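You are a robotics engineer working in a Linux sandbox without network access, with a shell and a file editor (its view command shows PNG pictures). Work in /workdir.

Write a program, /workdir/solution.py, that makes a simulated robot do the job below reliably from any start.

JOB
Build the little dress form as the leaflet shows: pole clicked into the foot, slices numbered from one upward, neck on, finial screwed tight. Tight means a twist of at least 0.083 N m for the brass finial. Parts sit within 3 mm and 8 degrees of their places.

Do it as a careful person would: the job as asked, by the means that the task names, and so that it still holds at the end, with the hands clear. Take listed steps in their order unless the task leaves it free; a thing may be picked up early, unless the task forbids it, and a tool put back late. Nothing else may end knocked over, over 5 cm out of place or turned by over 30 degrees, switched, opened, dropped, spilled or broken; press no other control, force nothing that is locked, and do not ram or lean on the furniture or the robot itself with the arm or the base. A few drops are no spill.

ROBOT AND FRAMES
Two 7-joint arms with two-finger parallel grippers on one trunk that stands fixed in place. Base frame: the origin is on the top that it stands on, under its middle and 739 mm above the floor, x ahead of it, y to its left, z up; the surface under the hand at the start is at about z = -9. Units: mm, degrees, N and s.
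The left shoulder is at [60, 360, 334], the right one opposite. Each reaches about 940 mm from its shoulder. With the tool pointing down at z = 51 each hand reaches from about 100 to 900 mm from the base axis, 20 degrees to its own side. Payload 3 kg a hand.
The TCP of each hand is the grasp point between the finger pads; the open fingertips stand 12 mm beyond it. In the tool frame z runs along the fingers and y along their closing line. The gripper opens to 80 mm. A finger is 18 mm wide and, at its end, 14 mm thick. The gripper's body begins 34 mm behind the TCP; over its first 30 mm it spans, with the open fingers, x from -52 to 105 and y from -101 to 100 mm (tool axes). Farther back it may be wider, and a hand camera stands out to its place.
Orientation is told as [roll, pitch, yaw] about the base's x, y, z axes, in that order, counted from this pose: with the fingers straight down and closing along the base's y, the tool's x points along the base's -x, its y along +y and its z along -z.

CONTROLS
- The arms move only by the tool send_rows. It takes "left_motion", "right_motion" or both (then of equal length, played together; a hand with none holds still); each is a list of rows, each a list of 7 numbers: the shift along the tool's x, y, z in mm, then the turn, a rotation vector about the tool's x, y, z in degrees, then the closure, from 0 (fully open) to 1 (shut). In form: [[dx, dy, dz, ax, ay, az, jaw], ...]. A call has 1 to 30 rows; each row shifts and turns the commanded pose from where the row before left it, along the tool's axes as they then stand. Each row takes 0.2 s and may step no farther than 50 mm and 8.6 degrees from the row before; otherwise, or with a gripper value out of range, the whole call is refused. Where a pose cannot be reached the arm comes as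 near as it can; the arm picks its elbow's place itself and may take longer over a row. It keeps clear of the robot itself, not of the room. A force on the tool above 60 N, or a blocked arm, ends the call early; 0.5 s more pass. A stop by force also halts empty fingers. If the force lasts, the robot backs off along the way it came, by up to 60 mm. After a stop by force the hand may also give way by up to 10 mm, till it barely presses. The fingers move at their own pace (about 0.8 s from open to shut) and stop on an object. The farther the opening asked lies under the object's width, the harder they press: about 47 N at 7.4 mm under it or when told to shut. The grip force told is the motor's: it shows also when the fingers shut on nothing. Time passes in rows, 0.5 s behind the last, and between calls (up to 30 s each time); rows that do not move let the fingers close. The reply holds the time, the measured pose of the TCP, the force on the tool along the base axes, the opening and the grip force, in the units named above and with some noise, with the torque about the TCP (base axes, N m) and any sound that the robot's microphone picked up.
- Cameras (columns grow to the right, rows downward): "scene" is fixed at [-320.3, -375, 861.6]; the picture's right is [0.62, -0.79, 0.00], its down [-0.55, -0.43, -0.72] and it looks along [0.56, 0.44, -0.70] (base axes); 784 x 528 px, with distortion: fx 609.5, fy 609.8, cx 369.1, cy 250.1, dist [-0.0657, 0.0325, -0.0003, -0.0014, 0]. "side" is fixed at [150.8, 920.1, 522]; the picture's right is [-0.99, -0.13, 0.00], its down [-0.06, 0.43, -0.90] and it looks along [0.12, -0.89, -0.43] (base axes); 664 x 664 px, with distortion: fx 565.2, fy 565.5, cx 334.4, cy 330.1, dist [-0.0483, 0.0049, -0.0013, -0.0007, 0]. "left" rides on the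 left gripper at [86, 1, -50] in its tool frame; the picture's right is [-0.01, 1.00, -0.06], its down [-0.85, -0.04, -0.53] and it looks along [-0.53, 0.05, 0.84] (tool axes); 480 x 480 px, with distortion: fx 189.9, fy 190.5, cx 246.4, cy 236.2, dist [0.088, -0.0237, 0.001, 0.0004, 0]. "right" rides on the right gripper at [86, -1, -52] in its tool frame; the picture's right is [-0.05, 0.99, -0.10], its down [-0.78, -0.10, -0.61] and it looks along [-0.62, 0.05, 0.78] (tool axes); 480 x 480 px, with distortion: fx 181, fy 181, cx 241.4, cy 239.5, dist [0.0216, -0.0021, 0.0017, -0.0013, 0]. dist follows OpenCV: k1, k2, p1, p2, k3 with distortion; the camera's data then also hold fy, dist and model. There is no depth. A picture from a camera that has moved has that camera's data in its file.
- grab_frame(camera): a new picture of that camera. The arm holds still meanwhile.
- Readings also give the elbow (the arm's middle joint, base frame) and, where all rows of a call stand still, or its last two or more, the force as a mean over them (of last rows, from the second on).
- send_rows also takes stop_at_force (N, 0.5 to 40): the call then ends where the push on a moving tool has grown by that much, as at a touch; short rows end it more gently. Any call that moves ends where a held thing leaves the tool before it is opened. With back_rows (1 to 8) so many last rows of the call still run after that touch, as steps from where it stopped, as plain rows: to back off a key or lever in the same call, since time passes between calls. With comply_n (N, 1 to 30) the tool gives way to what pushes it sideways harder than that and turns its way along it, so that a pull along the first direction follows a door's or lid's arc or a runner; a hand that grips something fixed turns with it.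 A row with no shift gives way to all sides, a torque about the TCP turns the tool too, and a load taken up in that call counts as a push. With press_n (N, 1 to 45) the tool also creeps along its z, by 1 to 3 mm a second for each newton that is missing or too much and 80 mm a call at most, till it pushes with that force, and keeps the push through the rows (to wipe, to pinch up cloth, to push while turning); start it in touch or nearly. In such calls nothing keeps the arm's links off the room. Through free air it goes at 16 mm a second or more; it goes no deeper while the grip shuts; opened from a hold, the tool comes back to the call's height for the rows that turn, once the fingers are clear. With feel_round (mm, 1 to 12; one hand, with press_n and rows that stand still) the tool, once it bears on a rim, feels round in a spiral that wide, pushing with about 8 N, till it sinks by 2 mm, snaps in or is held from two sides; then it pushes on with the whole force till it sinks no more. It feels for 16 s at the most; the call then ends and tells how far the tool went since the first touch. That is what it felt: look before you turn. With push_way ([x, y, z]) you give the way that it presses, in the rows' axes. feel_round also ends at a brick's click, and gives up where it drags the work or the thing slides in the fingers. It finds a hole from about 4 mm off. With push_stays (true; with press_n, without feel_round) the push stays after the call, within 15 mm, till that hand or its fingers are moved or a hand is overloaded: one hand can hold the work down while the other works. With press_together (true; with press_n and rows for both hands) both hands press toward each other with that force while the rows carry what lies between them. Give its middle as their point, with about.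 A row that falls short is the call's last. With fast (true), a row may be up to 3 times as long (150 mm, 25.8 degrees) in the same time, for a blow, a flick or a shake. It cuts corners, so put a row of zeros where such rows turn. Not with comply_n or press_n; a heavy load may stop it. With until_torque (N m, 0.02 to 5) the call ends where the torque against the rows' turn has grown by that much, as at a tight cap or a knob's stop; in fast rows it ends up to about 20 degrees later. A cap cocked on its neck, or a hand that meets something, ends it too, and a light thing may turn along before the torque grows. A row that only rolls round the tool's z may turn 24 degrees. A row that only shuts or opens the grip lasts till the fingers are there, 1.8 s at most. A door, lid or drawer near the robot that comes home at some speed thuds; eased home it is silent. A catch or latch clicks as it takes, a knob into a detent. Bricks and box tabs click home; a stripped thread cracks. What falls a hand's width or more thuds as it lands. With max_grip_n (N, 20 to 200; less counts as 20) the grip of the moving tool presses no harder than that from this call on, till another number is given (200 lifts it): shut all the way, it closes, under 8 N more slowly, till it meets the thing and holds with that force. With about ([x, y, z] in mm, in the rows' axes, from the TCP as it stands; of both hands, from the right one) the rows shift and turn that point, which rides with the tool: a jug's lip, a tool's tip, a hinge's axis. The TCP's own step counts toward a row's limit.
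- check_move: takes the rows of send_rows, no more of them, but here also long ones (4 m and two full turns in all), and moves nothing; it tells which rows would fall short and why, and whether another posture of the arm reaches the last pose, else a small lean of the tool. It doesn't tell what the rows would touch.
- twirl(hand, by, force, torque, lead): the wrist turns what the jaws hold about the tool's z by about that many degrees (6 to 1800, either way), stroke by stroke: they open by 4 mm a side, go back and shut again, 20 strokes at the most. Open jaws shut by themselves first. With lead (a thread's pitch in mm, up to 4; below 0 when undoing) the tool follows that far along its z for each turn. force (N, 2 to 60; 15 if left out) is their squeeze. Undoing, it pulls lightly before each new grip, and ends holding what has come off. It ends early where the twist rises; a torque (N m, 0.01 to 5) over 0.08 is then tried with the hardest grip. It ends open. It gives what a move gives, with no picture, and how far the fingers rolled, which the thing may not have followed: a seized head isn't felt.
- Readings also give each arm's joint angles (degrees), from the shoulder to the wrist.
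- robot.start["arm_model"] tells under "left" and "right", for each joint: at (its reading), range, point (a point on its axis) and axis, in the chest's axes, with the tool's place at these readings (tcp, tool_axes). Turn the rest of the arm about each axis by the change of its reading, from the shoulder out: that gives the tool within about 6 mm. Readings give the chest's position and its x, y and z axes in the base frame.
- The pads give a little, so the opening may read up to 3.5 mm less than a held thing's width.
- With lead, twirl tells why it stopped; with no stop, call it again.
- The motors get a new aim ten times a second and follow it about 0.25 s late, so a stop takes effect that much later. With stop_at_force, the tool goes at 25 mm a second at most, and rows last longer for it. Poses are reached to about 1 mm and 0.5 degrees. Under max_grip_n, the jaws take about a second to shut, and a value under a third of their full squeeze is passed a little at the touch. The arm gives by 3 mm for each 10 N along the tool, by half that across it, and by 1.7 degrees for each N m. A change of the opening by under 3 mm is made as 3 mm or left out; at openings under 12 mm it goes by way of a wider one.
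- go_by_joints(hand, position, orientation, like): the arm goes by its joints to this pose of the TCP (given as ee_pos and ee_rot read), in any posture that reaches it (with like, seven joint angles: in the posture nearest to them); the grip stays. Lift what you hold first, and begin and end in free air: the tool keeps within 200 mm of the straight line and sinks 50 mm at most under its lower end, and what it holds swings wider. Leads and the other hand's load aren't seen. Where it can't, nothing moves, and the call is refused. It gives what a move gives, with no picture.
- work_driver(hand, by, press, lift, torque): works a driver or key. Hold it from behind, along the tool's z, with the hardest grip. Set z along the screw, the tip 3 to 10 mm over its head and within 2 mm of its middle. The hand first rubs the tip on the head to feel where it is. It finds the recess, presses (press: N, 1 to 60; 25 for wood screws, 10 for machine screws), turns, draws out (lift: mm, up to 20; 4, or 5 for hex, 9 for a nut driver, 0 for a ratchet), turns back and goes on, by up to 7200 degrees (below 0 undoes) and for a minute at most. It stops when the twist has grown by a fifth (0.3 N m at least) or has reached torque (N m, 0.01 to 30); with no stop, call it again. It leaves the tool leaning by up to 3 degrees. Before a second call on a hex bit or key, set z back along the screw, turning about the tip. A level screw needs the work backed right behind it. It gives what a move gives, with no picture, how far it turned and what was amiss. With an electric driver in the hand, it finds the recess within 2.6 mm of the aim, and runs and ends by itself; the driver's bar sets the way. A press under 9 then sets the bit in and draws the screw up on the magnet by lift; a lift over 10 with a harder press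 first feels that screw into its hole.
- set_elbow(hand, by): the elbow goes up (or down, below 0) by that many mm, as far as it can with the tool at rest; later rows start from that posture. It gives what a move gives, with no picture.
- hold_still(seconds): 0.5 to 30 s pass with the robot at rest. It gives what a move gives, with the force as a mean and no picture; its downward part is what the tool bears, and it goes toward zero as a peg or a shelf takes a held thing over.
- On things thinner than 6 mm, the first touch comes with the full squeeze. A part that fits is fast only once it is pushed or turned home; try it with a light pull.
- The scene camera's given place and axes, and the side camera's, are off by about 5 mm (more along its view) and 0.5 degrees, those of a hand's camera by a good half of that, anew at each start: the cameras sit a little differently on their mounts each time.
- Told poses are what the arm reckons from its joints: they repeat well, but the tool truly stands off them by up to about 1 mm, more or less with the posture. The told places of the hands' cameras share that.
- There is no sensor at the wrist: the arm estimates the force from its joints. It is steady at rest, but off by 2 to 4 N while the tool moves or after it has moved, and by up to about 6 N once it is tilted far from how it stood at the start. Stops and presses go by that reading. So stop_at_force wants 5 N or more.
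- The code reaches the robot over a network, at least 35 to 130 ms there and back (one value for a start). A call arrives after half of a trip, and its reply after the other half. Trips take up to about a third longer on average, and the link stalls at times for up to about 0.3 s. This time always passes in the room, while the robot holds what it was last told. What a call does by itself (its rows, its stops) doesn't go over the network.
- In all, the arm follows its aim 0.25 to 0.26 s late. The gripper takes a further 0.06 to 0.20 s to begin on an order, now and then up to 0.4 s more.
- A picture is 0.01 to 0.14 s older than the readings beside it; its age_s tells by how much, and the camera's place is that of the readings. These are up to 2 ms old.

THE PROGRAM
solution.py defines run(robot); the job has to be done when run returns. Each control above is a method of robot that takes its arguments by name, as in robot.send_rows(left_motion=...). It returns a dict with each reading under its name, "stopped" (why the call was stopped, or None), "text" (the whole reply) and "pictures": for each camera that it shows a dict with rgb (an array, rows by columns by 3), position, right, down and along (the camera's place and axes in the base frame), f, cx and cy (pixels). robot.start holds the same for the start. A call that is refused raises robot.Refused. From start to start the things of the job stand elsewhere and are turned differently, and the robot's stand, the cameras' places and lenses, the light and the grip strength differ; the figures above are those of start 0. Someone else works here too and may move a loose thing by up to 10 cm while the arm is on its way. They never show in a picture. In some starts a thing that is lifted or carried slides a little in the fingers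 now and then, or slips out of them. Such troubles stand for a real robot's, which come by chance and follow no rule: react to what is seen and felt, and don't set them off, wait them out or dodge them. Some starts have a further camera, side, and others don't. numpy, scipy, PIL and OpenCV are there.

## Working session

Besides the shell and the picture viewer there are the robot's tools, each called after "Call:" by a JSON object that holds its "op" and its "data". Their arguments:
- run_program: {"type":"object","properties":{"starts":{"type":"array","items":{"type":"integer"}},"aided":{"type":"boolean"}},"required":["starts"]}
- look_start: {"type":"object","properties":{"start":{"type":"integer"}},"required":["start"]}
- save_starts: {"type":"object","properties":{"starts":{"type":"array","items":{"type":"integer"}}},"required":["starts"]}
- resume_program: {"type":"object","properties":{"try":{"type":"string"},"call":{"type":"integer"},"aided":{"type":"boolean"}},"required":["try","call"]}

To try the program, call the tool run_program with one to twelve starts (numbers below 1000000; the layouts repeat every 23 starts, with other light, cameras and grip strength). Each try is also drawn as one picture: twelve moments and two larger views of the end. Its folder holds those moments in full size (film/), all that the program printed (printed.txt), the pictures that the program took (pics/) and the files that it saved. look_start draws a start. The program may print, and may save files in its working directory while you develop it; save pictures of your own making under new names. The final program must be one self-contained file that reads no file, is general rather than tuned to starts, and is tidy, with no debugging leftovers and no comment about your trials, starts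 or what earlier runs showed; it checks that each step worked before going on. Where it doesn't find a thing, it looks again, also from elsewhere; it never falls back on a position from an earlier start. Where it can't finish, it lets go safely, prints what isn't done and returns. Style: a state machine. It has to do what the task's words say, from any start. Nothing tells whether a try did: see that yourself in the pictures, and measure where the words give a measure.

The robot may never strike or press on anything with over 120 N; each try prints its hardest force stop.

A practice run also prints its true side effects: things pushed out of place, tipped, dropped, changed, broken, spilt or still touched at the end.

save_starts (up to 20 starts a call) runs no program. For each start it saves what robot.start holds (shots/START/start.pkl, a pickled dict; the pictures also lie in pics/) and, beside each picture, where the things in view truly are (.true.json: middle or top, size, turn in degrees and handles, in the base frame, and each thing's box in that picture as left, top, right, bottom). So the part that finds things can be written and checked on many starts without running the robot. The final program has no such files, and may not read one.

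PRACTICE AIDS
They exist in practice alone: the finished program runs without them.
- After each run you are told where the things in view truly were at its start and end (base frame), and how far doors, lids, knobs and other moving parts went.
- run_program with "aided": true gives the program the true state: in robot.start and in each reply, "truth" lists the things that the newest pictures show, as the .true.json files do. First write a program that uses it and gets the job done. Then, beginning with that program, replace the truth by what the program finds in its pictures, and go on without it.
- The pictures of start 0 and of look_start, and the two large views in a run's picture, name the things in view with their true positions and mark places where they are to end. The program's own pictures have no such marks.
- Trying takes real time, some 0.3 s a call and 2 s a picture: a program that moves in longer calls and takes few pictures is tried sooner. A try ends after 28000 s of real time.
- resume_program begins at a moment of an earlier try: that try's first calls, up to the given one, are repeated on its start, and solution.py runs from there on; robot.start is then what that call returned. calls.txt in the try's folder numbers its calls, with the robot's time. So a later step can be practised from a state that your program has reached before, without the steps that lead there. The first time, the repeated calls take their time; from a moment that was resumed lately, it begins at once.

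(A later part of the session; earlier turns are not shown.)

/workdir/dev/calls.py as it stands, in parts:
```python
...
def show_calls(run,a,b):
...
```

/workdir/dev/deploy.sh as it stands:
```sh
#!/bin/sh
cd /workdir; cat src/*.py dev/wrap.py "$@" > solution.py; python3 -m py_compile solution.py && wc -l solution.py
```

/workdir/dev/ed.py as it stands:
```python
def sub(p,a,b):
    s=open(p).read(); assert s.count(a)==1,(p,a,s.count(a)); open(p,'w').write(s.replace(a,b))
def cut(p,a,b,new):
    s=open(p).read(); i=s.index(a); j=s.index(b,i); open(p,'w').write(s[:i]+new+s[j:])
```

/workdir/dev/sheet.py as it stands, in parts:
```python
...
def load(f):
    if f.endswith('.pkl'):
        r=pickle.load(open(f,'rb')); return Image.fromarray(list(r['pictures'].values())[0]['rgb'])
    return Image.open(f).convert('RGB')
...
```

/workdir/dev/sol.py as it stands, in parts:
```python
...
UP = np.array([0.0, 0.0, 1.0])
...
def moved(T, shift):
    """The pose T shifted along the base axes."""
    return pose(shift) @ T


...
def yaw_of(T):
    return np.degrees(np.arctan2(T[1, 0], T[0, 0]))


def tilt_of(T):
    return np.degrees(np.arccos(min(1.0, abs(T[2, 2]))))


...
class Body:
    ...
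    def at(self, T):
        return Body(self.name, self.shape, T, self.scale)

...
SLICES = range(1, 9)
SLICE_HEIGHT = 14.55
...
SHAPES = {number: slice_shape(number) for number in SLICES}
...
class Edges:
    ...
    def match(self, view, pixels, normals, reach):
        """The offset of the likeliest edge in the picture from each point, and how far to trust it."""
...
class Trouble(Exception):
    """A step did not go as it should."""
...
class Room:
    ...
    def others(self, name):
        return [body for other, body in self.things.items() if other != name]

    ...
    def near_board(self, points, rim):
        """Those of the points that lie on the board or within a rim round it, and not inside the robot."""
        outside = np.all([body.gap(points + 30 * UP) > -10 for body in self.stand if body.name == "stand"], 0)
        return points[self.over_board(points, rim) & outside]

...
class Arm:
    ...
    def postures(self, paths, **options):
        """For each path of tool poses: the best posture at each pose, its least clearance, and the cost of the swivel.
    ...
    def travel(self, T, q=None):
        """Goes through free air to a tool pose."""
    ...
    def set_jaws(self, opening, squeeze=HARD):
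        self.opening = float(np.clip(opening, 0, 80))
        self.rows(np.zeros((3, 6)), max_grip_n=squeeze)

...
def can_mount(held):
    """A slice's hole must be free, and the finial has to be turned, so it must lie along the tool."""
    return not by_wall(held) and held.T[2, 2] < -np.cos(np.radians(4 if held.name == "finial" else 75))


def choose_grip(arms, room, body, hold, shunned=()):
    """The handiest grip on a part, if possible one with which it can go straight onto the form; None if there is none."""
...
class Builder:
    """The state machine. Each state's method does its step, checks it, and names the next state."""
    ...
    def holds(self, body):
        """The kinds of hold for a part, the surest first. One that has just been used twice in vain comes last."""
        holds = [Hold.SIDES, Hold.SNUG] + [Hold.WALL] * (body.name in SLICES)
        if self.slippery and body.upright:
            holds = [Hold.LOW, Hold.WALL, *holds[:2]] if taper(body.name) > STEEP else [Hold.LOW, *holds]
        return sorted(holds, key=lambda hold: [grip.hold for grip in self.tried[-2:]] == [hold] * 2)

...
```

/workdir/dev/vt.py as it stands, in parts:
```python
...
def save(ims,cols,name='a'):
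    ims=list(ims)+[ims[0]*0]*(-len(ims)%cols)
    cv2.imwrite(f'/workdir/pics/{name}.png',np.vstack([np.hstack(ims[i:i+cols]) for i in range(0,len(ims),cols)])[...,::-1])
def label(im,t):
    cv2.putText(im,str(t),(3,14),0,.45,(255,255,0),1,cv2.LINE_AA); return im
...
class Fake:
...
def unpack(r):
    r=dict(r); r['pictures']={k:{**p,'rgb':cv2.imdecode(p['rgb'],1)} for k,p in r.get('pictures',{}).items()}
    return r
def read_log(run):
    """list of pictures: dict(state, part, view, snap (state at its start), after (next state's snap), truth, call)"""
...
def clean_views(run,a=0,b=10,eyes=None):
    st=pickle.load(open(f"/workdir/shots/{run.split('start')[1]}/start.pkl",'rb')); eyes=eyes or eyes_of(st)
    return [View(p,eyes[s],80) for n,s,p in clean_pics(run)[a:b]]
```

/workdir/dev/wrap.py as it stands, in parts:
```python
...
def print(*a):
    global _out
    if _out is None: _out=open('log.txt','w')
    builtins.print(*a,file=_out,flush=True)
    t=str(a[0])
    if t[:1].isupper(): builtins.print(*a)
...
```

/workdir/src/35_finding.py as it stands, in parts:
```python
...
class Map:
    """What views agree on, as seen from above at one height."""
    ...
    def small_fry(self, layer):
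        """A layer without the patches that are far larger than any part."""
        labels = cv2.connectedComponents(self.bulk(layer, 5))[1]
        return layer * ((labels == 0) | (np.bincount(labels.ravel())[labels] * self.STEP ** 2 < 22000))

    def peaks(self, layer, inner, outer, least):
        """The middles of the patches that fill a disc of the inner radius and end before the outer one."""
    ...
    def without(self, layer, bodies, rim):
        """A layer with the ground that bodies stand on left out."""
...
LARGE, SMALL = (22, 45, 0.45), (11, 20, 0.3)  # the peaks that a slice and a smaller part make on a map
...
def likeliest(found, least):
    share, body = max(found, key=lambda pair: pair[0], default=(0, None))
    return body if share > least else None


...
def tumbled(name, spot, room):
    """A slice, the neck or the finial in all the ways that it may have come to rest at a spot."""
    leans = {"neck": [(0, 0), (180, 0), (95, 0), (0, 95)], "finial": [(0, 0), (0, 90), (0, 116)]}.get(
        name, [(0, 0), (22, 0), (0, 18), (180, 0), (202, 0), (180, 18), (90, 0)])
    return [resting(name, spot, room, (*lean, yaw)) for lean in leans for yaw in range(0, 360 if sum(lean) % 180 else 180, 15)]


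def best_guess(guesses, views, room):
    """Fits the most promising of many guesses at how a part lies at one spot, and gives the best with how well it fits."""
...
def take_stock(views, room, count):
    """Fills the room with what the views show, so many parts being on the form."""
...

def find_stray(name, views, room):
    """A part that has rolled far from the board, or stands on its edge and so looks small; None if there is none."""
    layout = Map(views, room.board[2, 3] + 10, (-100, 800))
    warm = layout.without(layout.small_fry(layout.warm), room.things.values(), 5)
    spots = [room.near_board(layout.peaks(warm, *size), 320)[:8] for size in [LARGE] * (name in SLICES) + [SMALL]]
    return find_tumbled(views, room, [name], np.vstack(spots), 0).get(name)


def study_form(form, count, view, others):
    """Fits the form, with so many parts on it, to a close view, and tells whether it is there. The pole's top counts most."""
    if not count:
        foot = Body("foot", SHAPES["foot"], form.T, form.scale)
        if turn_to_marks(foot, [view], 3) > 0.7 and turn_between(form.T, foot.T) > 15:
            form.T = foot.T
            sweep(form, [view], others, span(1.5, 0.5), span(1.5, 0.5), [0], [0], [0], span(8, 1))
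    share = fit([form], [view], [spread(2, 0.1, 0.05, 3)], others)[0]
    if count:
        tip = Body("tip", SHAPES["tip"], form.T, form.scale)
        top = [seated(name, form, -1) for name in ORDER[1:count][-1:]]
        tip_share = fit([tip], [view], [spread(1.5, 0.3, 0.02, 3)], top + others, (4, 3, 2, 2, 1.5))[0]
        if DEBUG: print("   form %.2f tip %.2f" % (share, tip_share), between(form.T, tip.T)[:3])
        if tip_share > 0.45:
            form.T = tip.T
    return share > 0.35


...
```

```bash
cd /workdir; python3 - <<'E'
exec(open('dev/ed.py').read())
s=open('src/35_finding.py').read()
a=s.index('def find_stray'); b=s.index('def study_form')
s=s[:a]+'''def stray_guesses(name, views, room):
    """For each spot where something unknown lies, on the floor or higher, the ways that a part may rest there."""
    for rise in (0, SLICE_HEIGHT - 2, SHAPES["holder"].height):
        layout = Map(views, room.board[2, 3] + 10 + rise, (-100, 800))
        warm = layout.without(layout.small_fry(layout.warm), room.others("holder" if rise else name), 5)
        for size in [LARGE] * (name in SLICES) + [SMALL]:
            for spot in room.near_board(layout.peaks(warm, *size), 60 if rise else 320)[:4 if rise else 8]:
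                yield [body.at(moved(body.T, rise * UP)) for body in tumbled(name, spot, room)]


def find_stray(name, views, room):
    """A part that has rolled far, stands on its edge and so looks small, or lies on top of something; None if there is none."""
    found = []
    for guesses in stray_guesses(name, views, room):
        found.append(best_guess(guesses, views, room))
        if likeliest(found, 0.75):
            break
    return likeliest(found, 0.55)


'''+s[b:]
open('src/35_finding.py','w').write(s)
E
./py <<'E'
run='083_start1160'
st=pickle.load(open('shots/1160/start.pkl','rb'))
b=Builder(Fake(st)); eyes={a.side:a.eye for a in b.arms}
take_stock(clean_views(run,0,10,eyes),b.room,0)
V=clean_views(run,24,34,eyes)
take_stock(V,b.room,3)
sol.DEBUG=True
t=time.time(); body=find_stray(3,V+clean_views(run,34,41,eyes),b.room); print(time.time()-t, body.middle, tilt_of(body.T), yaw_of(body.T))
b.count=3; b.room.things[3]=body
for a in b.arms: b.link.readings[a.side+'_joint angles']=a.park_q
for h in b.holds(body):
    g=choose_grip(b.arms,b.room,body,h); print(h, g and (g.arm.side,g.direct,g.opening))
E
```

```text
   guess 3 [  49.02 -127.     -8.55] [0.13, 0.25]
   guess 3 [  29.96 -146.72    3.13] [0.13, 0.27]
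   guess 3 [  81.05 -156.64   16.23] [0.1, 0.19]
   guess 3 [  48.51 -126.55   -7.58] [0.15, 0.21]
   guess 3 [  81.   -133.28   18.74] [0.11, 0.21]
   guess 3 [-105.62   82.91    1.34] [0.12, 0.19]
   guess 3 [-76.37 224.03  17.36] [0.17, 0.22]
   guess 3 [ 385.64 -114.82   30.8 ] [0.9, 0.64]
46.00904154777527 [ 385.64 -114.82   30.79] 0.4871227741693597 -51.66182555155872
Hold.SIDES ('right', np.True_, np.float64(64.0))
Hold.SNUG ('right', np.True_, np.float64(56.2))
Hold.WALL ('right', np.False_, np.float64(36.6))
```

```bash
cd /workdir; cat > dev/pile.py <<'E'
# drops each listed part once onto another thing
_line=Builder.line_up; _done=set(); _rng=[]
def line_up(self):
    arm=self.arm
    if not _rng: _rng.append(np.random.default_rng(int(abs(self.link.robot.start['left_ee_pos'][0]*10))+SEED))
    rng=_rng[0]
    if self.part in DROP and can_mount(arm.held) and self.part not in _done:
        _done.add(self.part)
        for _ in range(40):
            loose=[k for k in self.room.things if k in SLICES]
            kind=rng.choice(['holder','slice','form'],p=[.35,.45,.2])
            if kind=='slice' and not loose: continue
            tg=self.room.things[loose[rng.integers(len(loose))] if kind=='slice' else str(kind)]
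            a=rng.uniform(0,6.3); big=self.part in SLICES
            r=rng.uniform(55,70) if kind=='form' else rng.uniform(0,(34 if kind=='holder' else 48) if big else 16)
            top=tg.T[2,3]+(20 if kind=='form' else tg.height)
            goal=np.r_[tg.T[:2,3]+r*np.array([np.cos(a),np.sin(a)]),top+rng.uniform(25,70)]
            T=moved(arm.aim,goal-arm.held.at(arm.aim@arm.held.T).middle)
            q,g,_=arm.postures([[T]])
            if g[0]>8: break
        else: return _line(self)
        arm.travel(T); arm.set_jaws(min(80,arm.width+8)); print('Dropped',self.part,'on',tg.name,round(r))
        raise Trouble('dropped')
    return _line(self)
Builder.line_up=line_up
Builder.PATIENCE=7
SEED=0; DROP=(1,2,3,4,5,6,7,8,'neck','finial')
E
dev/deploy.sh dev/pile.py
```

```text
2200 solution.py
```

Call:
{"op": "run_program", "data": {"starts": [1157,1160,1162,1165], "aided": true}}

```text
start 1157: the program ran to its end; ended at 2116 s after 996 calls; force stops 0; side effects: none; picture: runs/085_start1157/film.png
truly, at the start (base frame, mm): iron foot middle [307.0, 40.0, 26.0], turned -170.0 degrees; number one slice middle [277.0, 342.0, 5.0], turned 60.0 degrees; number two slice middle [208.0, 218.0, 4.0], turned -52.0 degrees; number three slice middle [179.0, -4.0, 3.0], turned 53.0 degrees; number four slice middle [460.0, 181.0, 5.0], turned -128.0 degrees; number five slice middle [345.0, 194.0, 5.0], turned 109.0 degrees; number six slice middle [286.0, -239.0, 5.0], turned 53.0 degrees; number seven slice middle [430.0, 83.0, 5.0], turned 13.0 degrees; number eight slice middle [462.0, -284.0, 5.0], turned -9.0 degrees; wooden neck middle [349.0, 286.0, 6.0], turned 134.0 degrees; flat pole middle [428.0, -97.0, 90.0], turned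 84.0 degrees; brass finial middle [492.0, 289.0, 12.0], turned 50.0 degrees; leaflet middle [609.0, -12.0, 124.0], turned -97.0 degrees
truly, at the end (base frame, mm): iron foot middle [327.0, -41.0, 26.0], turned -180.0 degrees; number one slice middle [328.0, -41.0, 63.0], turned 0.0 degrees; number two slice middle [328.0, -42.0, 79.0], turned 1.0 degrees; number three slice middle [328.0, -42.0, 95.0], turned 180.0 degrees; number four slice middle [328.0, -42.0, 110.0], turned 180.0 degrees; number five slice middle [328.0, -42.0, 126.0], turned 180.0 degrees; number six slice middle [328.0, -42.0, 142.0], turned 180.0 degrees; number seven slice middle [328.0, -42.0, 158.0], turned 0.0 degrees; number eight slice middle [328.0, -42.0, 174.0], turned 0.0 degrees; wooden neck middle [328.0, -41.0, 191.0], turned -180.0 degrees; flat pole middle [327.0, -41.0, 122.0], turned -180.0 degrees; brass finial middle [327.0, -41.0, 217.0], turned -92.0 degrees
Dropped 1 on holder 26
LINE_UP: dropped
Dropped 2 on holder 32
LINE_UP: dropped
FETCH: slice 3 is not where it was
Dropped 3 on holder 33
LINE_UP: dropped
Dropped 4 on 7 4
LINE_UP: dropped
Dropped 5 on 8 48
LINE_UP: dropped
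Dropped 6 on holder 31
LINE_UP: dropped
Dropped 7 on holder 7
LINE_UP: dropped
Dropped 8 on holder 10
LINE_UP: dropped
LOWER: slice 8 did not go onto the form
INSPECT: slice 8 is not to be seen in its place
Dropped neck on holder 0
LINE_UP: dropped
The finial has taken a twist of at least 0.22 N m.
The dress form is built.

start 1160: the program ran to its end; ended at 2482 s after 1250 calls; force stops 1, the hardest at 60 N; side effects: none; picture: runs/085_start1160/film.png
truly, at the start (base frame, mm): iron foot middle [330.0, -15.0, 27.0], turned -97.0 degrees; number one slice middle [223.0, -326.0, 6.0], turned 18.0 degrees; number two slice middle [200.0, 169.0, 5.0], turned 18.0 degrees; number three slice middle [356.0, -258.0, 7.0], turned -83.0 degrees; number four slice middle [357.0, 349.0, 4.0], turned -52.0 degrees; number five slice middle [430.0, 9.0, 7.0], turned 129.0 degrees; number six slice middle [176.0, -116.0, 7.0], turned -28.0 degrees; number seven slice middle [312.0, 131.0, 7.0], turned 65.0 degrees; number eight slice middle [304.0, -121.0, 7.0], turned -67.0 degrees; wooden neck middle [471.0, 291.0, 8.0], turned -26.0 degrees; flat pole middle [390.0, -119.0, 87.0], turned -105.0 degrees; brass finial middle [245.0, 277.0, 13.0], turned -9.0 degrees; leaflet middle [587.0, -56.0, 126.0], turned -99.0 degrees; blue work board middle [321.0, 0.0, 8.0], turned -101.0 degrees
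truly, at the end (base frame, mm): iron foot middle [329.0, -15.0, 27.0], turned -98.0 degrees; number one slice middle [329.0, -16.0, 61.0], turned 81.0 degrees; number two slice middle [329.0, -16.0, 76.0], turned 82.0 degrees; number three slice middle [329.0, -16.0, 92.0], turned -99.0 degrees; number four slice middle [329.0, -16.0, 107.0], turned 82.0 degrees; number five slice middle [330.0, -15.0, 122.0], turned 84.0 degrees; number six slice middle [330.0, -15.0, 137.0], turned -98.0 degrees; number seven slice middle [329.0, -15.0, 152.0], turned 83.0 degrees; number eight slice middle [329.0, -16.0, 167.0], turned -98.0 degrees; wooden neck middle [329.0, -16.0, 183.0], turned 81.0 degrees; flat pole middle [329.0, -15.0, 118.0], turned -98.0 degrees; brass finial middle [329.0, -15.0, 207.0], turned -60.0 degrees
Dropped 1 on 6 3
LINE_UP: dropped
Dropped 2 on 4 43
LINE_UP: dropped
Dropped 3 on 8 10
LINE_UP: dropped
Dropped 4 on holder 16
LINE_UP: dropped
Dropped 5 on holder 11
LINE_UP: dropped
Dropped 6 on holder 9
LINE_UP: dropped
Dropped 7 on 8 43
LINE_UP: dropped
Dropped 8 on holder 33
LINE_UP: dropped
LINE_UP: the right arm was stopped on its way: stopped (right hand): the held thing left the tool; the commanded pose is now the measured one
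FETCH: the fingers missed slice 8
FETCH: the fingers missed slice 8
FETCH: the fingers missed slice 8
Dropped neck on holder 11
LINE_UP: dropped
Dropped finial on holder 10
LINE_UP: dropped
The finial has taken a twist of at least 0.22 N m.
The dress form is built.

start 1162: the program ran to its end; ended at 1729 s after 817 calls; force stops 0; side effects: none; picture: runs/085_start1162/film.png
truly, at the start (base frame, mm): iron foot middle [304.0, -76.0, 25.0], turned -106.0 degrees; number one slice middle [334.0, 72.0, 4.0], turned -162.0 degrees; number two slice middle [230.0, 216.0, 4.0], turned 135.0 degrees; number three slice middle [197.0, -84.0, 4.0], turned 46.0 degrees; number four slice middle [413.0, 166.0, 4.0], turned -101.0 degrees; number five slice middle [440.0, -33.0, 4.0], turned 28.0 degrees; number six slice middle [261.0, -222.0, 4.0], turned 152.0 degrees; number seven slice middle [204.0, -383.0, 4.0], turned -139.0 degrees; number eight slice middle [410.0, -393.0, 4.0], turned 133.0 degrees; wooden neck middle [364.0, 248.0, 5.0], turned 55.0 degrees; flat pole middle [400.0, -184.0, 87.0], turned 84.0 degrees; brass finial middle [195.0, 59.0, 11.0], turned 4.0 degrees; leaflet middle [590.0, -78.0, 123.0], turned -99.0 degrees; blue work board middle [320.0, -68.0, 6.0], turned -96.0 degrees
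truly, at the end (base frame, mm): iron foot middle [304.0, -76.0, 25.0], turned -106.0 degrees; number one slice middle [304.0, -77.0, 60.0], turned 75.0 degrees; number two slice middle [304.0, -76.0, 76.0], turned -104.0 degrees; number three slice middle [304.0, -76.0, 91.0], turned 75.0 degrees; number four slice middle [304.0, -76.0, 107.0], turned -105.0 degrees; number five slice middle [303.0, -76.0, 122.0], turned 74.0 degrees; number six slice middle [304.0, -77.0, 138.0], turned -107.0 degrees; number seven slice middle [294.0, -292.0, 4.0], turned -141.0 degrees; number eight slice middle [410.0, -393.0, 4.0], turned 133.0 degrees; wooden neck middle [364.0, 248.0, 5.0], turned 55.0 degrees; flat pole middle [304.0, -76.0, 118.0], turned 75.0 degrees; brass finial middle [195.0, 59.0, 11.0], turned 4.0 degrees
Dropped 1 on 3 44
LINE_UP: dropped
Dropped 2 on holder 12
LINE_UP: dropped
SET_DOWN: no clear way for the left arm
SURVEY: slice 2 is neither in its place nor to be seen elsewhere
Dropped 3 on 8 46
LINE_UP: dropped
Dropped 4 on holder 10
LINE_UP: dropped
Dropped 5 on holder 20
LINE_UP: dropped
SET_DOWN: the right arm was stopped on its way: stopped (right hand): the held thing left the tool; the commanded pose is now the measured one
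Dropped 6 on 8 36
LINE_UP: dropped
Dropped 7 on holder 25
LINE_UP: dropped
FETCH: slice 7 is not where it was
DRAG: the fingertips did not come down on slice 7
DRAG: the fingertips did not come down on slice 7
DRAG: the fingertips did not come down on slice 7
FETCH: slice 7 is not where it was
DRAG: the fingertips did not come down on slice 7
Not done: slice 7, slice 8, the neck, the finial

start 1165: the program ran to its end; ended at 2405 s after 1132 calls; force stops 0; side effects: none; picture: runs/085_start1165/film.png
truly, at the start (base frame, mm): iron foot middle [354.0, -55.0, 24.0], turned -75.0 degrees; number one slice middle [356.0, -398.0, 2.0], turned -96.0 degrees; number two slice middle [368.0, 94.0, 4.0], turned 142.0 degrees; number three slice middle [252.0, 103.0, 4.0], turned -177.0 degrees; number four slice middle [325.0, 291.0, 4.0], turned 125.0 degrees; number five slice middle [474.0, -54.0, 4.0], turned 52.0 degrees; number six slice middle [248.0, -155.0, 4.0], turned 134.0 degrees; number seven slice middle [389.0, -157.0, 4.0], turned -1.0 degrees; number eight slice middle [496.0, -328.0, 4.0], turned -81.0 degrees; wooden neck middle [242.0, 257.0, 5.0], turned 116.0 degrees; flat pole middle [466.0, -138.0, 86.0], turned 94.0 degrees; brass finial middle [440.0, 295.0, 11.0], turned -153.0 degrees; leaflet middle [630.0, -18.0, 123.0], turned -86.0 degrees; blue work board middle [366.0, -39.0, 5.0], turned -86.0 degrees
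truly, at the end (base frame, mm): iron foot middle [354.0, -55.0, 24.0], turned -75.0 degrees; number one slice middle [353.0, -55.0, 60.0], turned -75.0 degrees; number two slice middle [354.0, -55.0, 75.0], turned 105.0 degrees; number three slice middle [354.0, -55.0, 91.0], turned 106.0 degrees; number four slice middle [354.0, -55.0, 106.0], turned -76.0 degrees; number five slice middle [354.0, -55.0, 121.0], turned 106.0 degrees; number six slice middle [354.0, -54.0, 137.0], turned 106.0 degrees; number seven slice middle [353.0, -55.0, 152.0], turned -73.0 degrees; number eight slice middle [354.0, -54.0, 168.0], turned -74.0 degrees; wooden neck middle [353.0, -55.0, 184.0], turned -74.0 degrees; flat pole middle [354.0, -55.0, 117.0], turned -74.0 degrees; brass finial middle [537.0, -181.0, 1.0], turned -165.0 degrees
Dropped 1 on holder 8
LINE_UP: dropped
Dropped 2 on holder 1
LINE_UP: dropped
Dropped 3 on holder 1
LINE_UP: dropped
Dropped 4 on 6 35
LINE_UP: dropped
SET_DOWN: no clear way for the right arm
SET_DOWN: no clear way for the right arm
Dropped 5 on holder 18
LINE_UP: dropped
Dropped 6 on holder 22
LINE_UP: dropped
Dropped 7 on holder 7
LINE_UP: dropped
Dropped 8 on holder 5
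LINE_UP: dropped
Dropped neck on holder 8
LINE_UP: dropped
Dropped finial on holder 4
LINE_UP: dropped
DRAG: the fingertips did not come down on the finial
DRAG: the fingertips did not come down on the finial
DRAG: the fingertips did not come down on the finial
DRAG: the fingertips did not come down on the finial
DRAG: the fingertips did not come down on the finial
DRAG: the fingertips did not come down on the finial
Not done: the finial
```

```bash
cd /workdir; ./py <<'E'
P=read_log('085_start1157'); last=None
for p in P:
    t=p['truth'].get('foot')
    if t and (last is None or norm(np.subtract(t['centre'],last))>1.5):
        print(p['call'],p['state'],p['part'],t['centre'],t['yaw']); last=t['centre']
E
awk '/Dropped 7/{f=1} f' runs/085_start1162/log.txt | grep -v "^   slice\|^   load" | cut -c1-170 | head -70
```

```text
7 survey pole [307.0, 40.0, 26.0] -170.0
777 inspect 8 [311.0, 24.0, 79.0] -168.0
783 survey 8 [326.0, -44.0, 26.0] -168.0
995 inspect finial [327.0, -41.0, 26.0] -180.0
Dropped 7 on holder 25
LINE_UP: dropped
recover 7 call 628 pic 169 t 1283.3
survey 7 call 631 pic 169 t 1287.3
   guess neck [196.88  57.32   1.02] [0.34, 0.36]
   guess finial [194.15  58.94  11.67] [0.81, 0.65]
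   guess neck [363.93 248.72   5.58] [0.93, 0.62]
   eyes [array([ 1.87,  0.59, -6.98]), array([-0.81, -0.74,  0.77])] scale 1.033 cpu 17 {7: 23}
   err mean [-0.37  0.09 -1.22] max [0.74 0.76 6.8 ]
fetch 7 call 654 pic 179 t 1324.0
   recognise 7 0.26
   reads [0.54 0.25 0.55 0.27 0.57 0.22 0.54 0.22] 0.02
FETCH: slice 7 is not where it was
recover 7 call 657 pic 180 t 1343.8
   recognise 7 0.92
   reads [0.9  0.21 0.9  0.17 0.85 0.21 0.97 0.18] 0.98
fetch 7 call 661 pic 181 t 1348.2
drag 7 call 661 pic 181 t 1348.2
   ! 666 send_rows ['stopped in row 7 (left hand): the force on the tool changed by as much as was asked; the c']
DRAG: the fingertips did not come down on slice 7
recover 7 call 666 pic 181 t 1365.4
   recognise 7 0.37
   reads [0.68 0.32 0.66 0.3  0.66 0.3  0.68 0.3 ] 0.13
survey 7 call 670 pic 182 t 1369.6
   guess 7 [  65.23 -227.62   -0.48] [0.17, 0.28]
   guess 7 [ 380.59 -150.93   21.97] [0.84, 0.5]
   guess neck [196.91  60.52   6.23] [0.37, 0.38]
   guess finial [194.33  58.91  11.55] [0.82, 0.7]
   guess neck [363.82 248.67   5.47] [0.93, 0.63]
   eyes [array([ 1.73,  0.33, -6.87]), array([-0.92, -1.23,  0.97])] scale 1.032 cpu 27 {7: 42}
   err mean [-0.35  0.16  0.49] max [0.54 0.54 0.85]
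fetch 7 call 693 pic 192 t 1410.8
drag 7 call 693 pic 192 t 1410.8
   ! 698 send_rows ['stopped in row 7 (left hand): the force on the tool changed by as much as was asked; the c']
DRAG: the fingertips did not come down on slice 7
recover 7 call 698 pic 192 t 1455.1
survey 7 call 701 pic 192 t 1459.5
   guess 7 [ 380.22 -150.84   22.71] [0.86, 0.5]
   guess neck [199.85  57.01  11.56] [0.37, 0.39]
   guess finial [194.25  58.8   11.85] [0.88, 0.74]
   guess neck [363.74 248.4    5.78] [0.93, 0.68]
   eyes [array([ 1.61,  0.09, -6.84]), array([-1.11, -1.05,  1.06])] scale 1.031 cpu 21 {7: 43}
   err mean [-0.45  0.22  0.63] max [0.77 0.53 0.84]
fetch 7 call 724 pic 202 t 1500.8
drag 7 call 724 pic 202 t 1500.8
   ! 729 send_rows ['stopped in row 7 (left hand): the force on the tool changed by as much as was asked; the c']
DRAG: the fingertips did not come down on slice 7
recover 7 call 729 pic 202 t 1539.8
   recognise 7 0.68
   reads [0.87 0.19 0.86 0.19 0.84 0.2  0.89 0.19] 0.37
survey 7 call 733 pic 203 t 1544.2
   guess 7 [  62.01 -225.48   -6.33] [0.2, 0.27]
   guess 7 [ 381.09 -151.51   22.67] [0.78, 0.47]
   guess neck [196.25  57.55   5.08] [0.35, 0.39]
   guess finial [194.28  58.75  12.03] [0.8, 0.67]
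   guess neck [363.93 248.65   5.98] [0.91, 0.61]
   eyes [array([ 1.79,  0.46, -7.33]), array([-0.87, -1.02,  0.59])] scale 1.032 cpu 25 {7: 44}
   err mean [-0.2   0.26  0.93] max [0.64 0.62 1.28]
fetch 7 call 756 pic 213 t 1582.5
   recognise 7 0.76
   reads [0.85 0.2  0.82 0.19 0.8  0.22 0.86 0.21] 0.38
FETCH: slice 7 is not where it was
recover 7 call 759 pic 214 t 1611.1
   recognise 7 0.74
   reads [0.87 0.18 0.86 0.17 0.83 0.19 0.9  0.18] 0.51
fetch 7 call 763 pic 215 t 1615.4
drag 7 call 763 pic 215 t 1615.4
   ! 768 send_rows ['stopped in row 7 (left hand): the force on the tool changed by as much as was asked; the c']
DRAG: the fingertips did not come down on slice 7
recover 7 call 768 pic 215 t 1631.1
```

```bash
cd /workdir; awk '/Dropped finial/{f=1} f' runs/085_start1165/log.txt | grep -v "^   slice\|^   load" | cut -c1-170 | head -50
```

```text
Dropped finial on holder 4
LINE_UP: dropped
recover finial call 984 pic 259 t 2079.9
survey finial call 987 pic 259 t 2084.2
   guess finial [ 166.08 -270.47   -3.83] [0.32, 0.28]
   guess finial [ 112.28 -246.46   -6.57] [0.2, 0.25]
   guess finial [ 114.57 -216.53    0.87] [0.24, 0.22]
   guess finial [ 165.48 -214.06   -4.31] [0.25, 0.26]
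   mounted finial [0.23, 0.22] None
   guess finial [ 167.95 -270.29    0.44] [0.28, 0.26]
   guess finial [ 117.58 -249.59   -0.49] [0.2, 0.2]
   guess finial [ 163.84 -213.83    1.08] [0.21, 0.2]
   guess finial [785.5   45.5    3.67] [0.0, 0.0]
   guess finial [ 475.55 -126.04    5.4 ] [0.47, 0.51]
   guess finial [ 472.06 -148.99   17.62] [0.4, 0.54]
   guess finial [ 463.48 -140.2    35.39] [0.7, 0.57]
   guess finial [ 172.65 -262.73   15.21] [0.21, 0.2]
   eyes [array([1.35, 2.16, 1.21]), array([-0.01,  0.84,  0.2 ])] scale 1.032 cpu 35 {}
   err mean [ 0.4  -0.19  0.48] max [0.4  0.19 0.48]
fetch finial call 1026 pic 275 t 2162.3
drag finial call 1026 pic 275 t 2162.3
   ! 1031 send_rows ['stopped in row 4 (left hand): the force on the tool changed by as much as was asked; the c']
recover finial call 1032 pic 275 t 2200.1
   recognise finial 0.04
survey finial call 1036 pic 276 t 2204.4
   guess finial [ 534.36 -182.24    1.92] [0.54, 0.76]
   mounted finial [0.3, 0.2] None
   eyes [array([1.3 , 2.27, 1.03]), array([0.15, 0.71, 0.08])] scale 1.032 cpu 9 {'finial': 116}
   err mean [ 0.27 -0.3   0.92] max [0.27 0.3  0.92]
fetch finial call 1060 pic 286 t 2246.3
drag finial call 1060 pic 286 t 2246.3
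   ! 1064 send_rows ['stopped in row 6 (right hand): the force on the tool changed by as much as was asked; the ']
DRAG: the fingertips did not come down on the finial
recover finial call 1064 pic 286 t 2268.1
   recognise finial 0.61
fetch finial call 1068 pic 287 t 2272.7
drag finial call 1068 pic 287 t 2272.7
   ! 1072 send_rows ['stopped in row 7 (right hand): the force on the tool changed by as much as was asked; the ']
DRAG: the fingertips did not come down on the finial
recover finial call 1072 pic 287 t 2281.6
survey finial call 1075 pic 287 t 2286.1
   guess finial [ 535.19 -181.87    1.34] [0.46, 0.74]
   guess finial [ 166.58 -271.54   -3.46] [0.3, 0.3]
   guess finial [ 118.69 -247.97   -2.93] [0.22, 0.23]
   guess finial [ 111.33 -221.43   -7.9 ] [0.22, 0.25]
   guess finial [ 169.43 -218.89  -14.33] [0.21, 0.27]
   mounted finial [0.21, 0.21] None
   eyes [array([1.27, 2.03, 1.26]), array([-0.12,  0.93,  0.17])] scale 1.032 cpu 19 {'finial': 114}
   err mean [0.25 0.06 0.42] max [0.25 0.06 0.42]
fetch finial call 1098 pic 297 t 2322.7
```

```bash
cd /workdir; awk '/Dropped 8/{f=1} f' runs/085_start1157/log.txt | grep -v "^   slice\|^   guess" | cut -c1-170 | head -48; ./py <<'E'
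show_calls('085_start1157',752,780)
P=[p for p in read_log('085_start1157') if 745<p['call']<780]
save([label(cv2.resize(unpack(p['raw'])['pictures'][p['side']]['rgb'],(400,400)),f"{p['call']} {p['state']}") for p in P],3)
E
```

```text
Dropped 8 on holder 10
LINE_UP: dropped
recover 8 call 668 pic 178 t 1449.3
survey 8 call 671 pic 178 t 1453.3
   mounted 8 [0.19, 0.27] None
   eyes [array([ 2.12,  1.45, -4.34]), array([2.8 , 0.95, 0.74])] scale 1.065 cpu 144 {}
   err mean [-0.32 -0.38 -0.45] max [0.62 0.63 1.26]
fetch 8 call 714 pic 196 t 1558.8
   recognise 8 0.64
   reads [0.32 0.85 0.32 0.82 0.28 0.93 0.35 0.97] 0.98
   load 1 0.16 [ 1.65 -3.78 -8.82]
   load 2 0.63 [ 2.21 -0.48 -8.9 ]
   load 3 0.34 [ 1.86 -3.11 -8.78]
   load 4 0.31 [ 4.31 -2.5  -3.34]
   load 5 0.18 [ 0.9  -4.77 -5.39]
   load 6 0.18 [ 1.86 -3.6  -9.14]
   load 7 0.61 [ 2.2  -0.38 -8.89]
   load 8 0.06 [-15.67  -4.84  -3.9 ]
   load 9 0.02 [-23.32   3.45 -16.86]
   load 10 0.18 [ 39.33   0.69 -34.98]
   load 11 0.04 [-11.51   3.45 -22.6 ]
   load 12 0.62 [ 2.22 -0.32 -8.9 ]
   load 13 0.07 [ -0.61  -6.75 -12.36]
   load 14 0.03 [-18.84   2.64 -19.74]
   load 15 0.06 [ 25.81  -0.43 -29.38]
   load 16 0.03 [-13.16  -0.26 -24.29]
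   held left [ 2.21 -0.48 -8.9 ] [-1.8 -0.4 -0.7] w 47.8 tool [ 408.2 -100.7   94.3] [ 0.6 -0.1 -4.7]
line_up 8 call 725 pic 198 t 1603.6
   load 1 0.74 [ 1.94 -0.2  -8.78]
   load 2 0.72 [ 1.94 -0.2  -8.78]
   form 0.50 tip 0.74 [-0.33 -0.    0.07]
   held left [ 1.94 -0.2  -8.78] [-0.7 -0.3 -0.3] w 47.1 tool [306.1  40.5 233. ] [ 0.4  0.2 11.3]
   hover off [ 0.74  0.8  12.22] form [307.14  39.5   -2.01] 11.0 [[307.0, 40.0, 26.0], -170.0]
lower 8 call 728 pic 199 t 1610.4
   ! 730 send_rows ['stopped in row 10 (left hand): the force on the tool changed by as much as was asked; the ']
   lowered 18.2 [0. 0.] off [ 0.26 -0.72]
   ! 733 send_rows ['stopped in row 3 (left hand): the force on the tool changed by as much as was asked; the c']
   lowered 16.7 [0. 0.] off [ 0.08 -0.12]
   ! 738 send_rows ['stopped in row 4 (left hand): the force on the tool changed by as much as was asked; the c']
   lowered 17.7 [1.21 0.7 ] off [0.67 0.41]
   ! 745 send_rows ['stopped in row 5 (left hand): the force on the tool changed by as much as was asked; the c']
   lowered 18.9 [-0.29  1.37] off [0.65 1.31]
   ! 752 send_rows ['stopped in row 4 (left hand): the force on the tool changed by as much as was asked; the c']
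   lowered 18.5 [-1.39  0.15] off [-1.05  0.81]
   ! 759 send_rows ['stopped in row 3 (left hand): the force on the tool changed by as much as was asked; the c']
   lowered 18.3 [-0.57 -1.28] off [-0.69 -0.42]
   ! 766 send_rows ['stopped in row 3 (left hand): the force on the tool changed by as much as was asked; the c']
   lowered 18.8 [ 1.04 -0.94] off [-0.25 -0.57]
752 lower send_r l (7, [-0.1, -0.2, 18.7, -0.0, 0.0, 0.0], 0.51) {'stop_at_force': 7} [304.3, 40.5, 202.3] [0.6, 0.2, 11.6] F [2.9, -2.9, 2.3] Tz -0.11 w 46.9 stopped in row 4 (left hand):   t 1634.4
753 lower send_r l (1, [0.0, 0.0, -3.0, 0.0, -0.0, 0.0], 0.51)  [303.8, 41.0, 204.2] [0.7, 0.2, 11.6] F [1.9, -2.1, -0.6] Tz -0.21 w 46.9   t 1635.2
754 lower send_r l (1, [-0.1, -2.1, -0.0, 0.0, 0.1, 0.3], 0.51)  [304.4, 39.6, 205.0] [0.6, 0.7, 11.3] F [3.0, 1.0, 1.1] Tz -0.14 w 46.9   t 1636.0
755 lower send_r l (1, [0.0, 0.0, -3.0, 0.0, -0.0, 0.0], 0.51)  [304.1, 39.9, 207.4] [0.6, 0.7, 11.2] F [2.6, 1.0, -1.3] Tz -0.22 w 46.9   t 1636.8
756 lower send_r l (1, [-0.0, -0.0, 3.0, -0.0, 0.0, -0.0], 0.51)  [304.7, 39.7, 205.2] [0.6, 0.6, 11.3] F [2.1, 1.8, 1.2] Tz -0.12 w 46.9   t 1637.6
757 lower send_r l (1, [0.0, 0.0, -3.0, 0.0, -0.0, 0.0], 0.51)  [304.3, 39.8, 206.6] [0.6, 0.7, 11.2] F [1.9, 0.0, -0.7] Tz -0.18 w 46.9   t 1638.5
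758 lower send_r l (1, [-0.0, -0.0, 3.0, -0.0, 0.0, -0.0], 0.51)  [304.4, 39.6, 205.1] [0.5, 0.6, 11.3] F [2.3, -0.1, 2.4] Tz -0.13 w 46.9   t 1639.3
759 lower send_r l (7, [-0.1, -0.2, 19.1, -0.0, -0.0, 0.0], 0.51) {'stop_at_force': 7} [304.7, 39.3, 202.5] [0.5, 0.5, 11.4] F [4.1, 0.1, 1.7] Tz -0.14 w 46.9 stopped in row 3 (left hand):   t 1640.5
760 lower send_r l (1, [0.0, 0.0, -3.0, -0.0, 0.0, 0.0], 0.51)  [304.2, 39.6, 204.2] [0.5, 0.6, 11.4] F [3.6, -0.9, -0.2] Tz -0.22 w 46.9   t 1641.3
761 lower send_r l (1, [-1.6, -0.9, -0.0, -0.1, -0.2, 0.1], 0.51)  [305.5, 39.4, 204.8] [0.7, 0.3, 11.3] F [0.5, 1.6, 2.8] Tz -0.11 w 46.9   t 1642.2
762 lower send_r l (1, [0.0, 0.0, -3.0, -0.0, -0.0, 0.0], 0.51)  [305.7, 39.3, 207.1] [0.8, 0.2, 11.3] F [0.5, 1.7, 1.2] Tz -0.2 w 46.9   t 1643.0
763 lower send_r l (1, [-0.0, -0.0, 3.0, -0.0, 0.0, -0.0], 0.51)  [305.7, 39.3, 205.8] [0.7, 0.1, 11.3] F [-0.1, 0.0, 3.1] Tz -0.12 w 46.9   t 1643.8
764 lower send_r l (1, [0.0, 0.0, -3.0, -0.0, -0.0, 0.0], 0.51)  [305.8, 39.5, 206.8] [0.8, 0.2, 11.3] F [-0.6, 0.7, 0.8] Tz -0.16 w 46.9   t 1644.6
765 lower send_r l (1, [-0.0, -0.0, 3.0, 0.0, 0.0, -0.0], 0.51)  [305.7, 39.5, 205.9] [0.7, 0.1, 11.3] F [-0.8, 0.4, 3.3] Tz -0.16 w 46.9   t 1645.4
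766 lower send_r l (7, [-0.1, -0.2, 19.3, 0.0, 0.0, -0.0], 0.51) {'stop_at_force': 7} [305.1, 39.1, 202.0] [0.8, 0.2, 11.3] F [0.4, 0.1, 2.7] Tz -0.21 w 46.9 stopped in row 3 (left hand):   t 1646.7
767 lower send_r l (1, [0.0, 0.0, -3.0, -0.0, -0.0, -0.0], 0.51)  [305.3, 38.9, 204.4] [0.7, 0.2, 11.3] F [0.9, 2.4, 0.5] Tz -0.37 w 46.9   t 1647.5
768 recover hold_s l  {'seconds': 1} [305.4, 39.3, 204.9] [0.7, 0.2, 11.3] F [1.1, 1.8, 0.7] Tz -0.41 w 46.9   t 1649.1
769 recover send_r l (3, [0.2, 0.6, -45.0, -0.0, -0.0, -0.0], 0.51)  [305.0, 39.2, 250.5] [0.7, 0.2, 11.3] F [2.3, -0.1, 1.6] Tz -0.41 w 46.9   t 1650.3
770 line_up go_by_ l   [370.7, 50.9, 235.4] [0.6, 0.5, 11.2] F [0.7, -1.0, 0.9] Tz -0.1 w 46.9   t 1652.2
771 line_up pic {'camera': 'left'}
772 line_up send_r l (4, [66.3, 1.3, 1.3, -9.0, -0.4, -0.7], 0.51)  [305.9, 38.8, 234.4] [9.8, -0.1, 12.2] F [1.5, -0.3, 0.5] Tz -0.11 w 46.9   t 1655.6
773 lower send_r l (1, [0.0, -1.3, 7.9, -0.0, 0.0, -0.0], 0.51)  [306.2, 38.6, 225.4] [9.8, -0.1, 12.1] F [0.6, 0.8, 0.5] Tz 0.07 w 46.9   t 1656.5
774 lower send_r l (13, [0.1, -6.2, 36.9, -0.0, -0.0, -0.0], 0.51) {'stop_at_force': 7} [306.3, 38.4, 188.7] [9.8, -0.1, 12.2] F [1.3, -1.0, 1.2] Tz 0.11 w 46.9   t 1659.7
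775 inspect send_r l (3, [0.0, 0.0, 0.0, 0.0, 0.0, 0.0], 0.24) {'max_grip_n': 200} [305.9, 39.4, 188.4] [9.9, -0.1, 12.1] F [0.4, 1.4, 1.6] Tz 0.13 w 60.5   t 1661.1
776 inspect send_r l (3, [-0.2, 9.9, -59.1, 0.0, -0.0, 0.0], 0.24)  [306.0, 39.0, 244.7] [10.4, 0.0, 12.1] F [2.2, 0.4, -12.4] Tz -0.18 w 60.8   t 1662.3
777 inspect pic {'camera': 'left'}
778 recover hold_s l  {'seconds': 1} [306.4, 39.0, 244.8] [10.4, -0.1, 12.2] F [2.4, -0.7, -11.7] Tz -0.09 w 61.1   t 1664.1
779 recover send_r l (3, [-0.1, 6.6, -39.4, 0.0, -0.0, 0.0], 0.24)  [306.0, 38.6, 287.7] [9.7, -0.1, 12.2] F [2.0, -0.6, 1.2] Tz -0.02 w 60.8   t 1666.1
780 recover send_r l (3, [0.0, 0.0, 0.0, 0.0, 0.0, 0.0], 0.12) {'max_grip_n': 200} [306.0, 38.4, 287.8] [9.7, -0.1, 12.2] F [1.8, -0.8, 0.7] Tz -0.03 w 69.9   t 1667.5
```

View /workdir/pics/a.png

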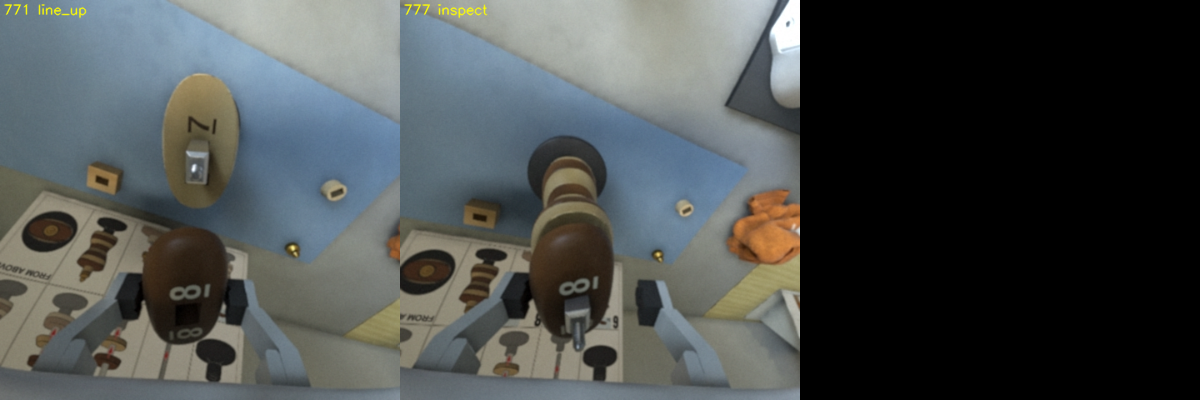

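```bash
cd /workdir; awk '/LOWER: slice 8/{f=1} f' runs/085_start1157/log.txt | grep -v "^   slice\|^   guess\|^   load" | cut -c1-170 | head -9; python3 - <<'E'
import glob,re,collections
n=collections.Counter(); bad=collections.defaultdict(list)
for f in sorted(glob.glob('runs/*/log.txt')):
    if int(f[5:8])<45: continue
    cur=None; held=''
    L=open(f).read().split('\n')
    for i,l in enumerate(L):
        if l.startswith('   held'): held=l
        m=re.match(r'lower (\w+) call (\d+)',l)
        if m:
            d=[]
            for k in L[i+1:]:
                if not k.startswith('   '): break
                x=re.match(r'   lowered (\S+)',k)
                if x: d.append(round(float(x.group(1))))
            n[m.group(1)]+=1
            if len(d)>1 or (d and d[0]<20 and m.group(1) not in('pole','finial')): bad[m.group(1)].append((f[5:].split('/')[0].replace('start',''),int(m.group(2)),d))
for k in n: print(k,n[k],len(bad[k]),bad[k] if k not in ('pole','finial') else '')
E
grep -h "^LOWER" runs/0[6-8]*/printed.txt | sort | uniq -c
```

```text
LOWER: slice 8 did not go onto the form
recover 8 call 767 pic 199 t 1647.5
line_up 8 call 769 pic 199 t 1650.3
   form 0.52 tip 0.72 [-0.26 -0.06  0.07]
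   held left [ 1.95  0.03 -9.82] [-9.6  0.2 -0.3] w 46.9 tool [305.9  38.8 234.4] [ 9.8 -0.1 12.2]
   hover off [-0.15  0.13 12.66] form [307.53  40.25  -1.93] 11.7 [[308.0, 40.0, 26.0], -169.0]
lower 8 call 772 pic 200 t 1655.6
   lowered 33.0 [0. 0.] off [ 0.23 -0.22]
inspect 8 call 774 pic 200 t 1659.7
7 90 5 [('051_1034', 182, [12, 12, 12, 11, 11, 39]), ('059_1067', 201, [11, 39]), ('063_1101', 189, [11, 11, 10, 10, 40]), ('064_1110', 189, [10, 40]), ('070_1122', 329, [19, 36])]
8 90 7 [('059_1060', 198, [15, 16, 16, 16, 15, 16, 16]), ('059_1064', 255, [11, 32]), ('062_1088', 249, [12, 12, 11, 11, 30]), ('063_1097', 263, [20, 20, 20]), ('063_1105', 259, [13, 15, 13, 13, 13, 27]), ('064_1109', 380, [12, 25]), ('085_1157', 728, [18, 17, 18, 19, 18, 18, 19])]
neck 96 44 [('050_1023', 278, [12, 28]), ('051_1026', 236, [12, 27]), ('051_1027', 270, [12, 12, 12, 12, 12, 27]), ('051_1031', 228, [13, 13, 12, 12, 29]), ('051_1032', 287, [11, 11, 12, 11, 27]), ('051_1033', 259, [12, 28]), ('051_1034', 295, [11, 11, 11, 12, 27]), ('053_1037', 334, [11, 26]), ('053_1038', 387, [12, 29]), ('053_1042', 218, [12, 28]), ('053_1044', 244, [12, 26]), ('053_1045', 256, [11, 12, 26]), ('059_1062', 261, [11, 11, 10, 12, 26]), ('059_1063', 282, [11, 11, 27]), ('059_1067', 245, [10, 10, 10, 10, 10, 11, 11]), ('059_1067', 281, [11, 11, 10, 11, 10, 26]), ('059_1068', 353, [20, 20, 20, 19, 19, 19, 19]), ('059_1068', 383, [20, 19, 19, 19, 19, 19, 19]), ('059_1069', 240, [12, 11, 12, 12, 12, 29]), ('061_1073', 243, [12, 11, 28]), ('061_1075', 303, [11, 12, 27]), ('061_1077', 238, [13, 28]), ('061_1079', 235, [12, 12, 12, 13, 28]), ('061_1081', 263, [11, 11, 10, 11, 10, 11, 10]), ('061_1093', 212, [12, 12, 11, 11, 12, 11, 28]), ('062_1084', 266, [13, 28]), ('062_1086', 253, [11, 11, 27]), ('062_1090',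 218, [11, 26]), ('062_1091', 315, [11, 11, 10, 10, 10, 10, 10]), ('062_1091', 347, [11, 28]), ('062_1092', 232, [12, 12, 12, 12, 29]), ('063_1097', 307, [10, 27]), ('063_1098', 298, [11, 12, 12, 11, 26]), ('063_1099', 275, [11, 12, 11, 11, 11, 10, 10]), ('063_1099', 309, [11, 11, 11, 28]), ('063_1100', 261, [12, 28]), ('063_1101', 265, [11, 11, 10, 27]), ('063_1104', 273, [10, 11, 12, 27]), ('063_1118', 302, [11, 10, 10, 10, 10, 10, 10]), ('063_1118', 348, [12, 27]), ('064_1108', 274, [12, 26]), ('064_1113', 227, [12, 26]), ('067_1122', 296, [12, 28]), ('080_1146', 381, [13, 12, 12, 12, 27])]
finial 86 1 
pole 96 23 
1 91 11 [('051_1024', 59, [11, 39]), ('051_1027', 66, [11, 10, 10, 10, 10, 11, 36]), ('051_1033', 66, [11, 39]), ('053_1045', 63, [10, 10, 10, 38]), ('059_1067', 59, [11, 10, 11, 11, 11, 38]), ('059_1068', 64, [13, 13, 13, 14, 12, 12, 13]), ('061_1072', 356, [10, 10, 9, 10, 10, 37]), ('061_1074', 104, [10, 10, 9, 10, 10, 38]), ('062_1088', 60, [12, 11, 11, 11, 40]), ('063_1100', 61, [11, 11, 10, 10, 11, 38]), ('064_1107', 61, [11, 39])]
2 90 4 [('051_1024', 84, [11, 38]), ('053_1040', 107, [10, 39]), ('059_1063', 84, [11, 40]), ('061_1081', 83, [11, 38])]
3 90 3 [('061_1072', 417, [12, 38]), ('062_1091', 120, [12, 39]), ('064_1108', 108, [11, 37])]
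4 92 17 [('051_1024', 128, [12, 12, 39]), ('051_1032', 168, [11, 40]), ('053_1036', 116, [-1]), ('053_1036', 123, [0]), ('053_1036', 130, [-1]), ('053_1039', 117, [11, 39]), ('053_1040', 151, [12, 38]), ('053_1045', 135, [11, 39]), ('059_1064', 121, [12, 36]), ('061_1078', 131, [11, 39]), ('062_1083', 117, [11, 11, 10, 10, 11, 38]), ('062_1090', 121, [11, 36]), ('063_1096', 123, [11, 12, 10, 11, 39]), ('063_1098', 173, [12, 21]), ('064_1106', 128, [11, 40]), ('064_1109', 125, [11, 11, 11, 10, 11, 37]), ('067_1122', 153, [12, 14, 12, 13, 14, 19, 21])]
5 88 3 [('053_1043', 173, [11, 11, 11, 11, 37]), ('062_1083', 161, [11, 11, 10, 11, 39]), ('064_1108', 155, [11, 40])]
6 89 17 [('051_1025', 219, [12, 39]), ('051_1029', 161, [12, 38]), ('051_1034', 160, [11, 39]), ('053_1038', 296, [12, 12, 11, 12, 12, 39]), ('053_1047', 153, [11, 38]), ('059_1070', 214, [11, 38]), ('061_1073', 156, [11, 11, 10, 38]), ('061_1075', 178, [10, 11, 10, 11, 11, 10, 10]), ('061_1075', 216, [11, 11, 10, 38]), ('061_1077', 163, [12, 38]), ('061_1079', 163, [12, 39]), ('061_1081', 165, [10, 37]), ('063_1097', 166, [11, 39]), ('063_1102', 172, [12, 40]), ('063_1116', 205, [10, 10, 38]), ('064_1107', 199, [12, 37]), ('064_1113', 165, [11, 40])]
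      2 LOWER: slice 1 did not go onto the form
      1 LOWER: slice 3 did not go onto the form
      3 LOWER: slice 4 did not go onto the form
      2 LOWER: slice 6 did not go onto the form
      2 LOWER: slice 8 did not go onto the form
      4 LOWER: the neck did not go onto the form
      6 LOWER: the pole did not go onto the form
```

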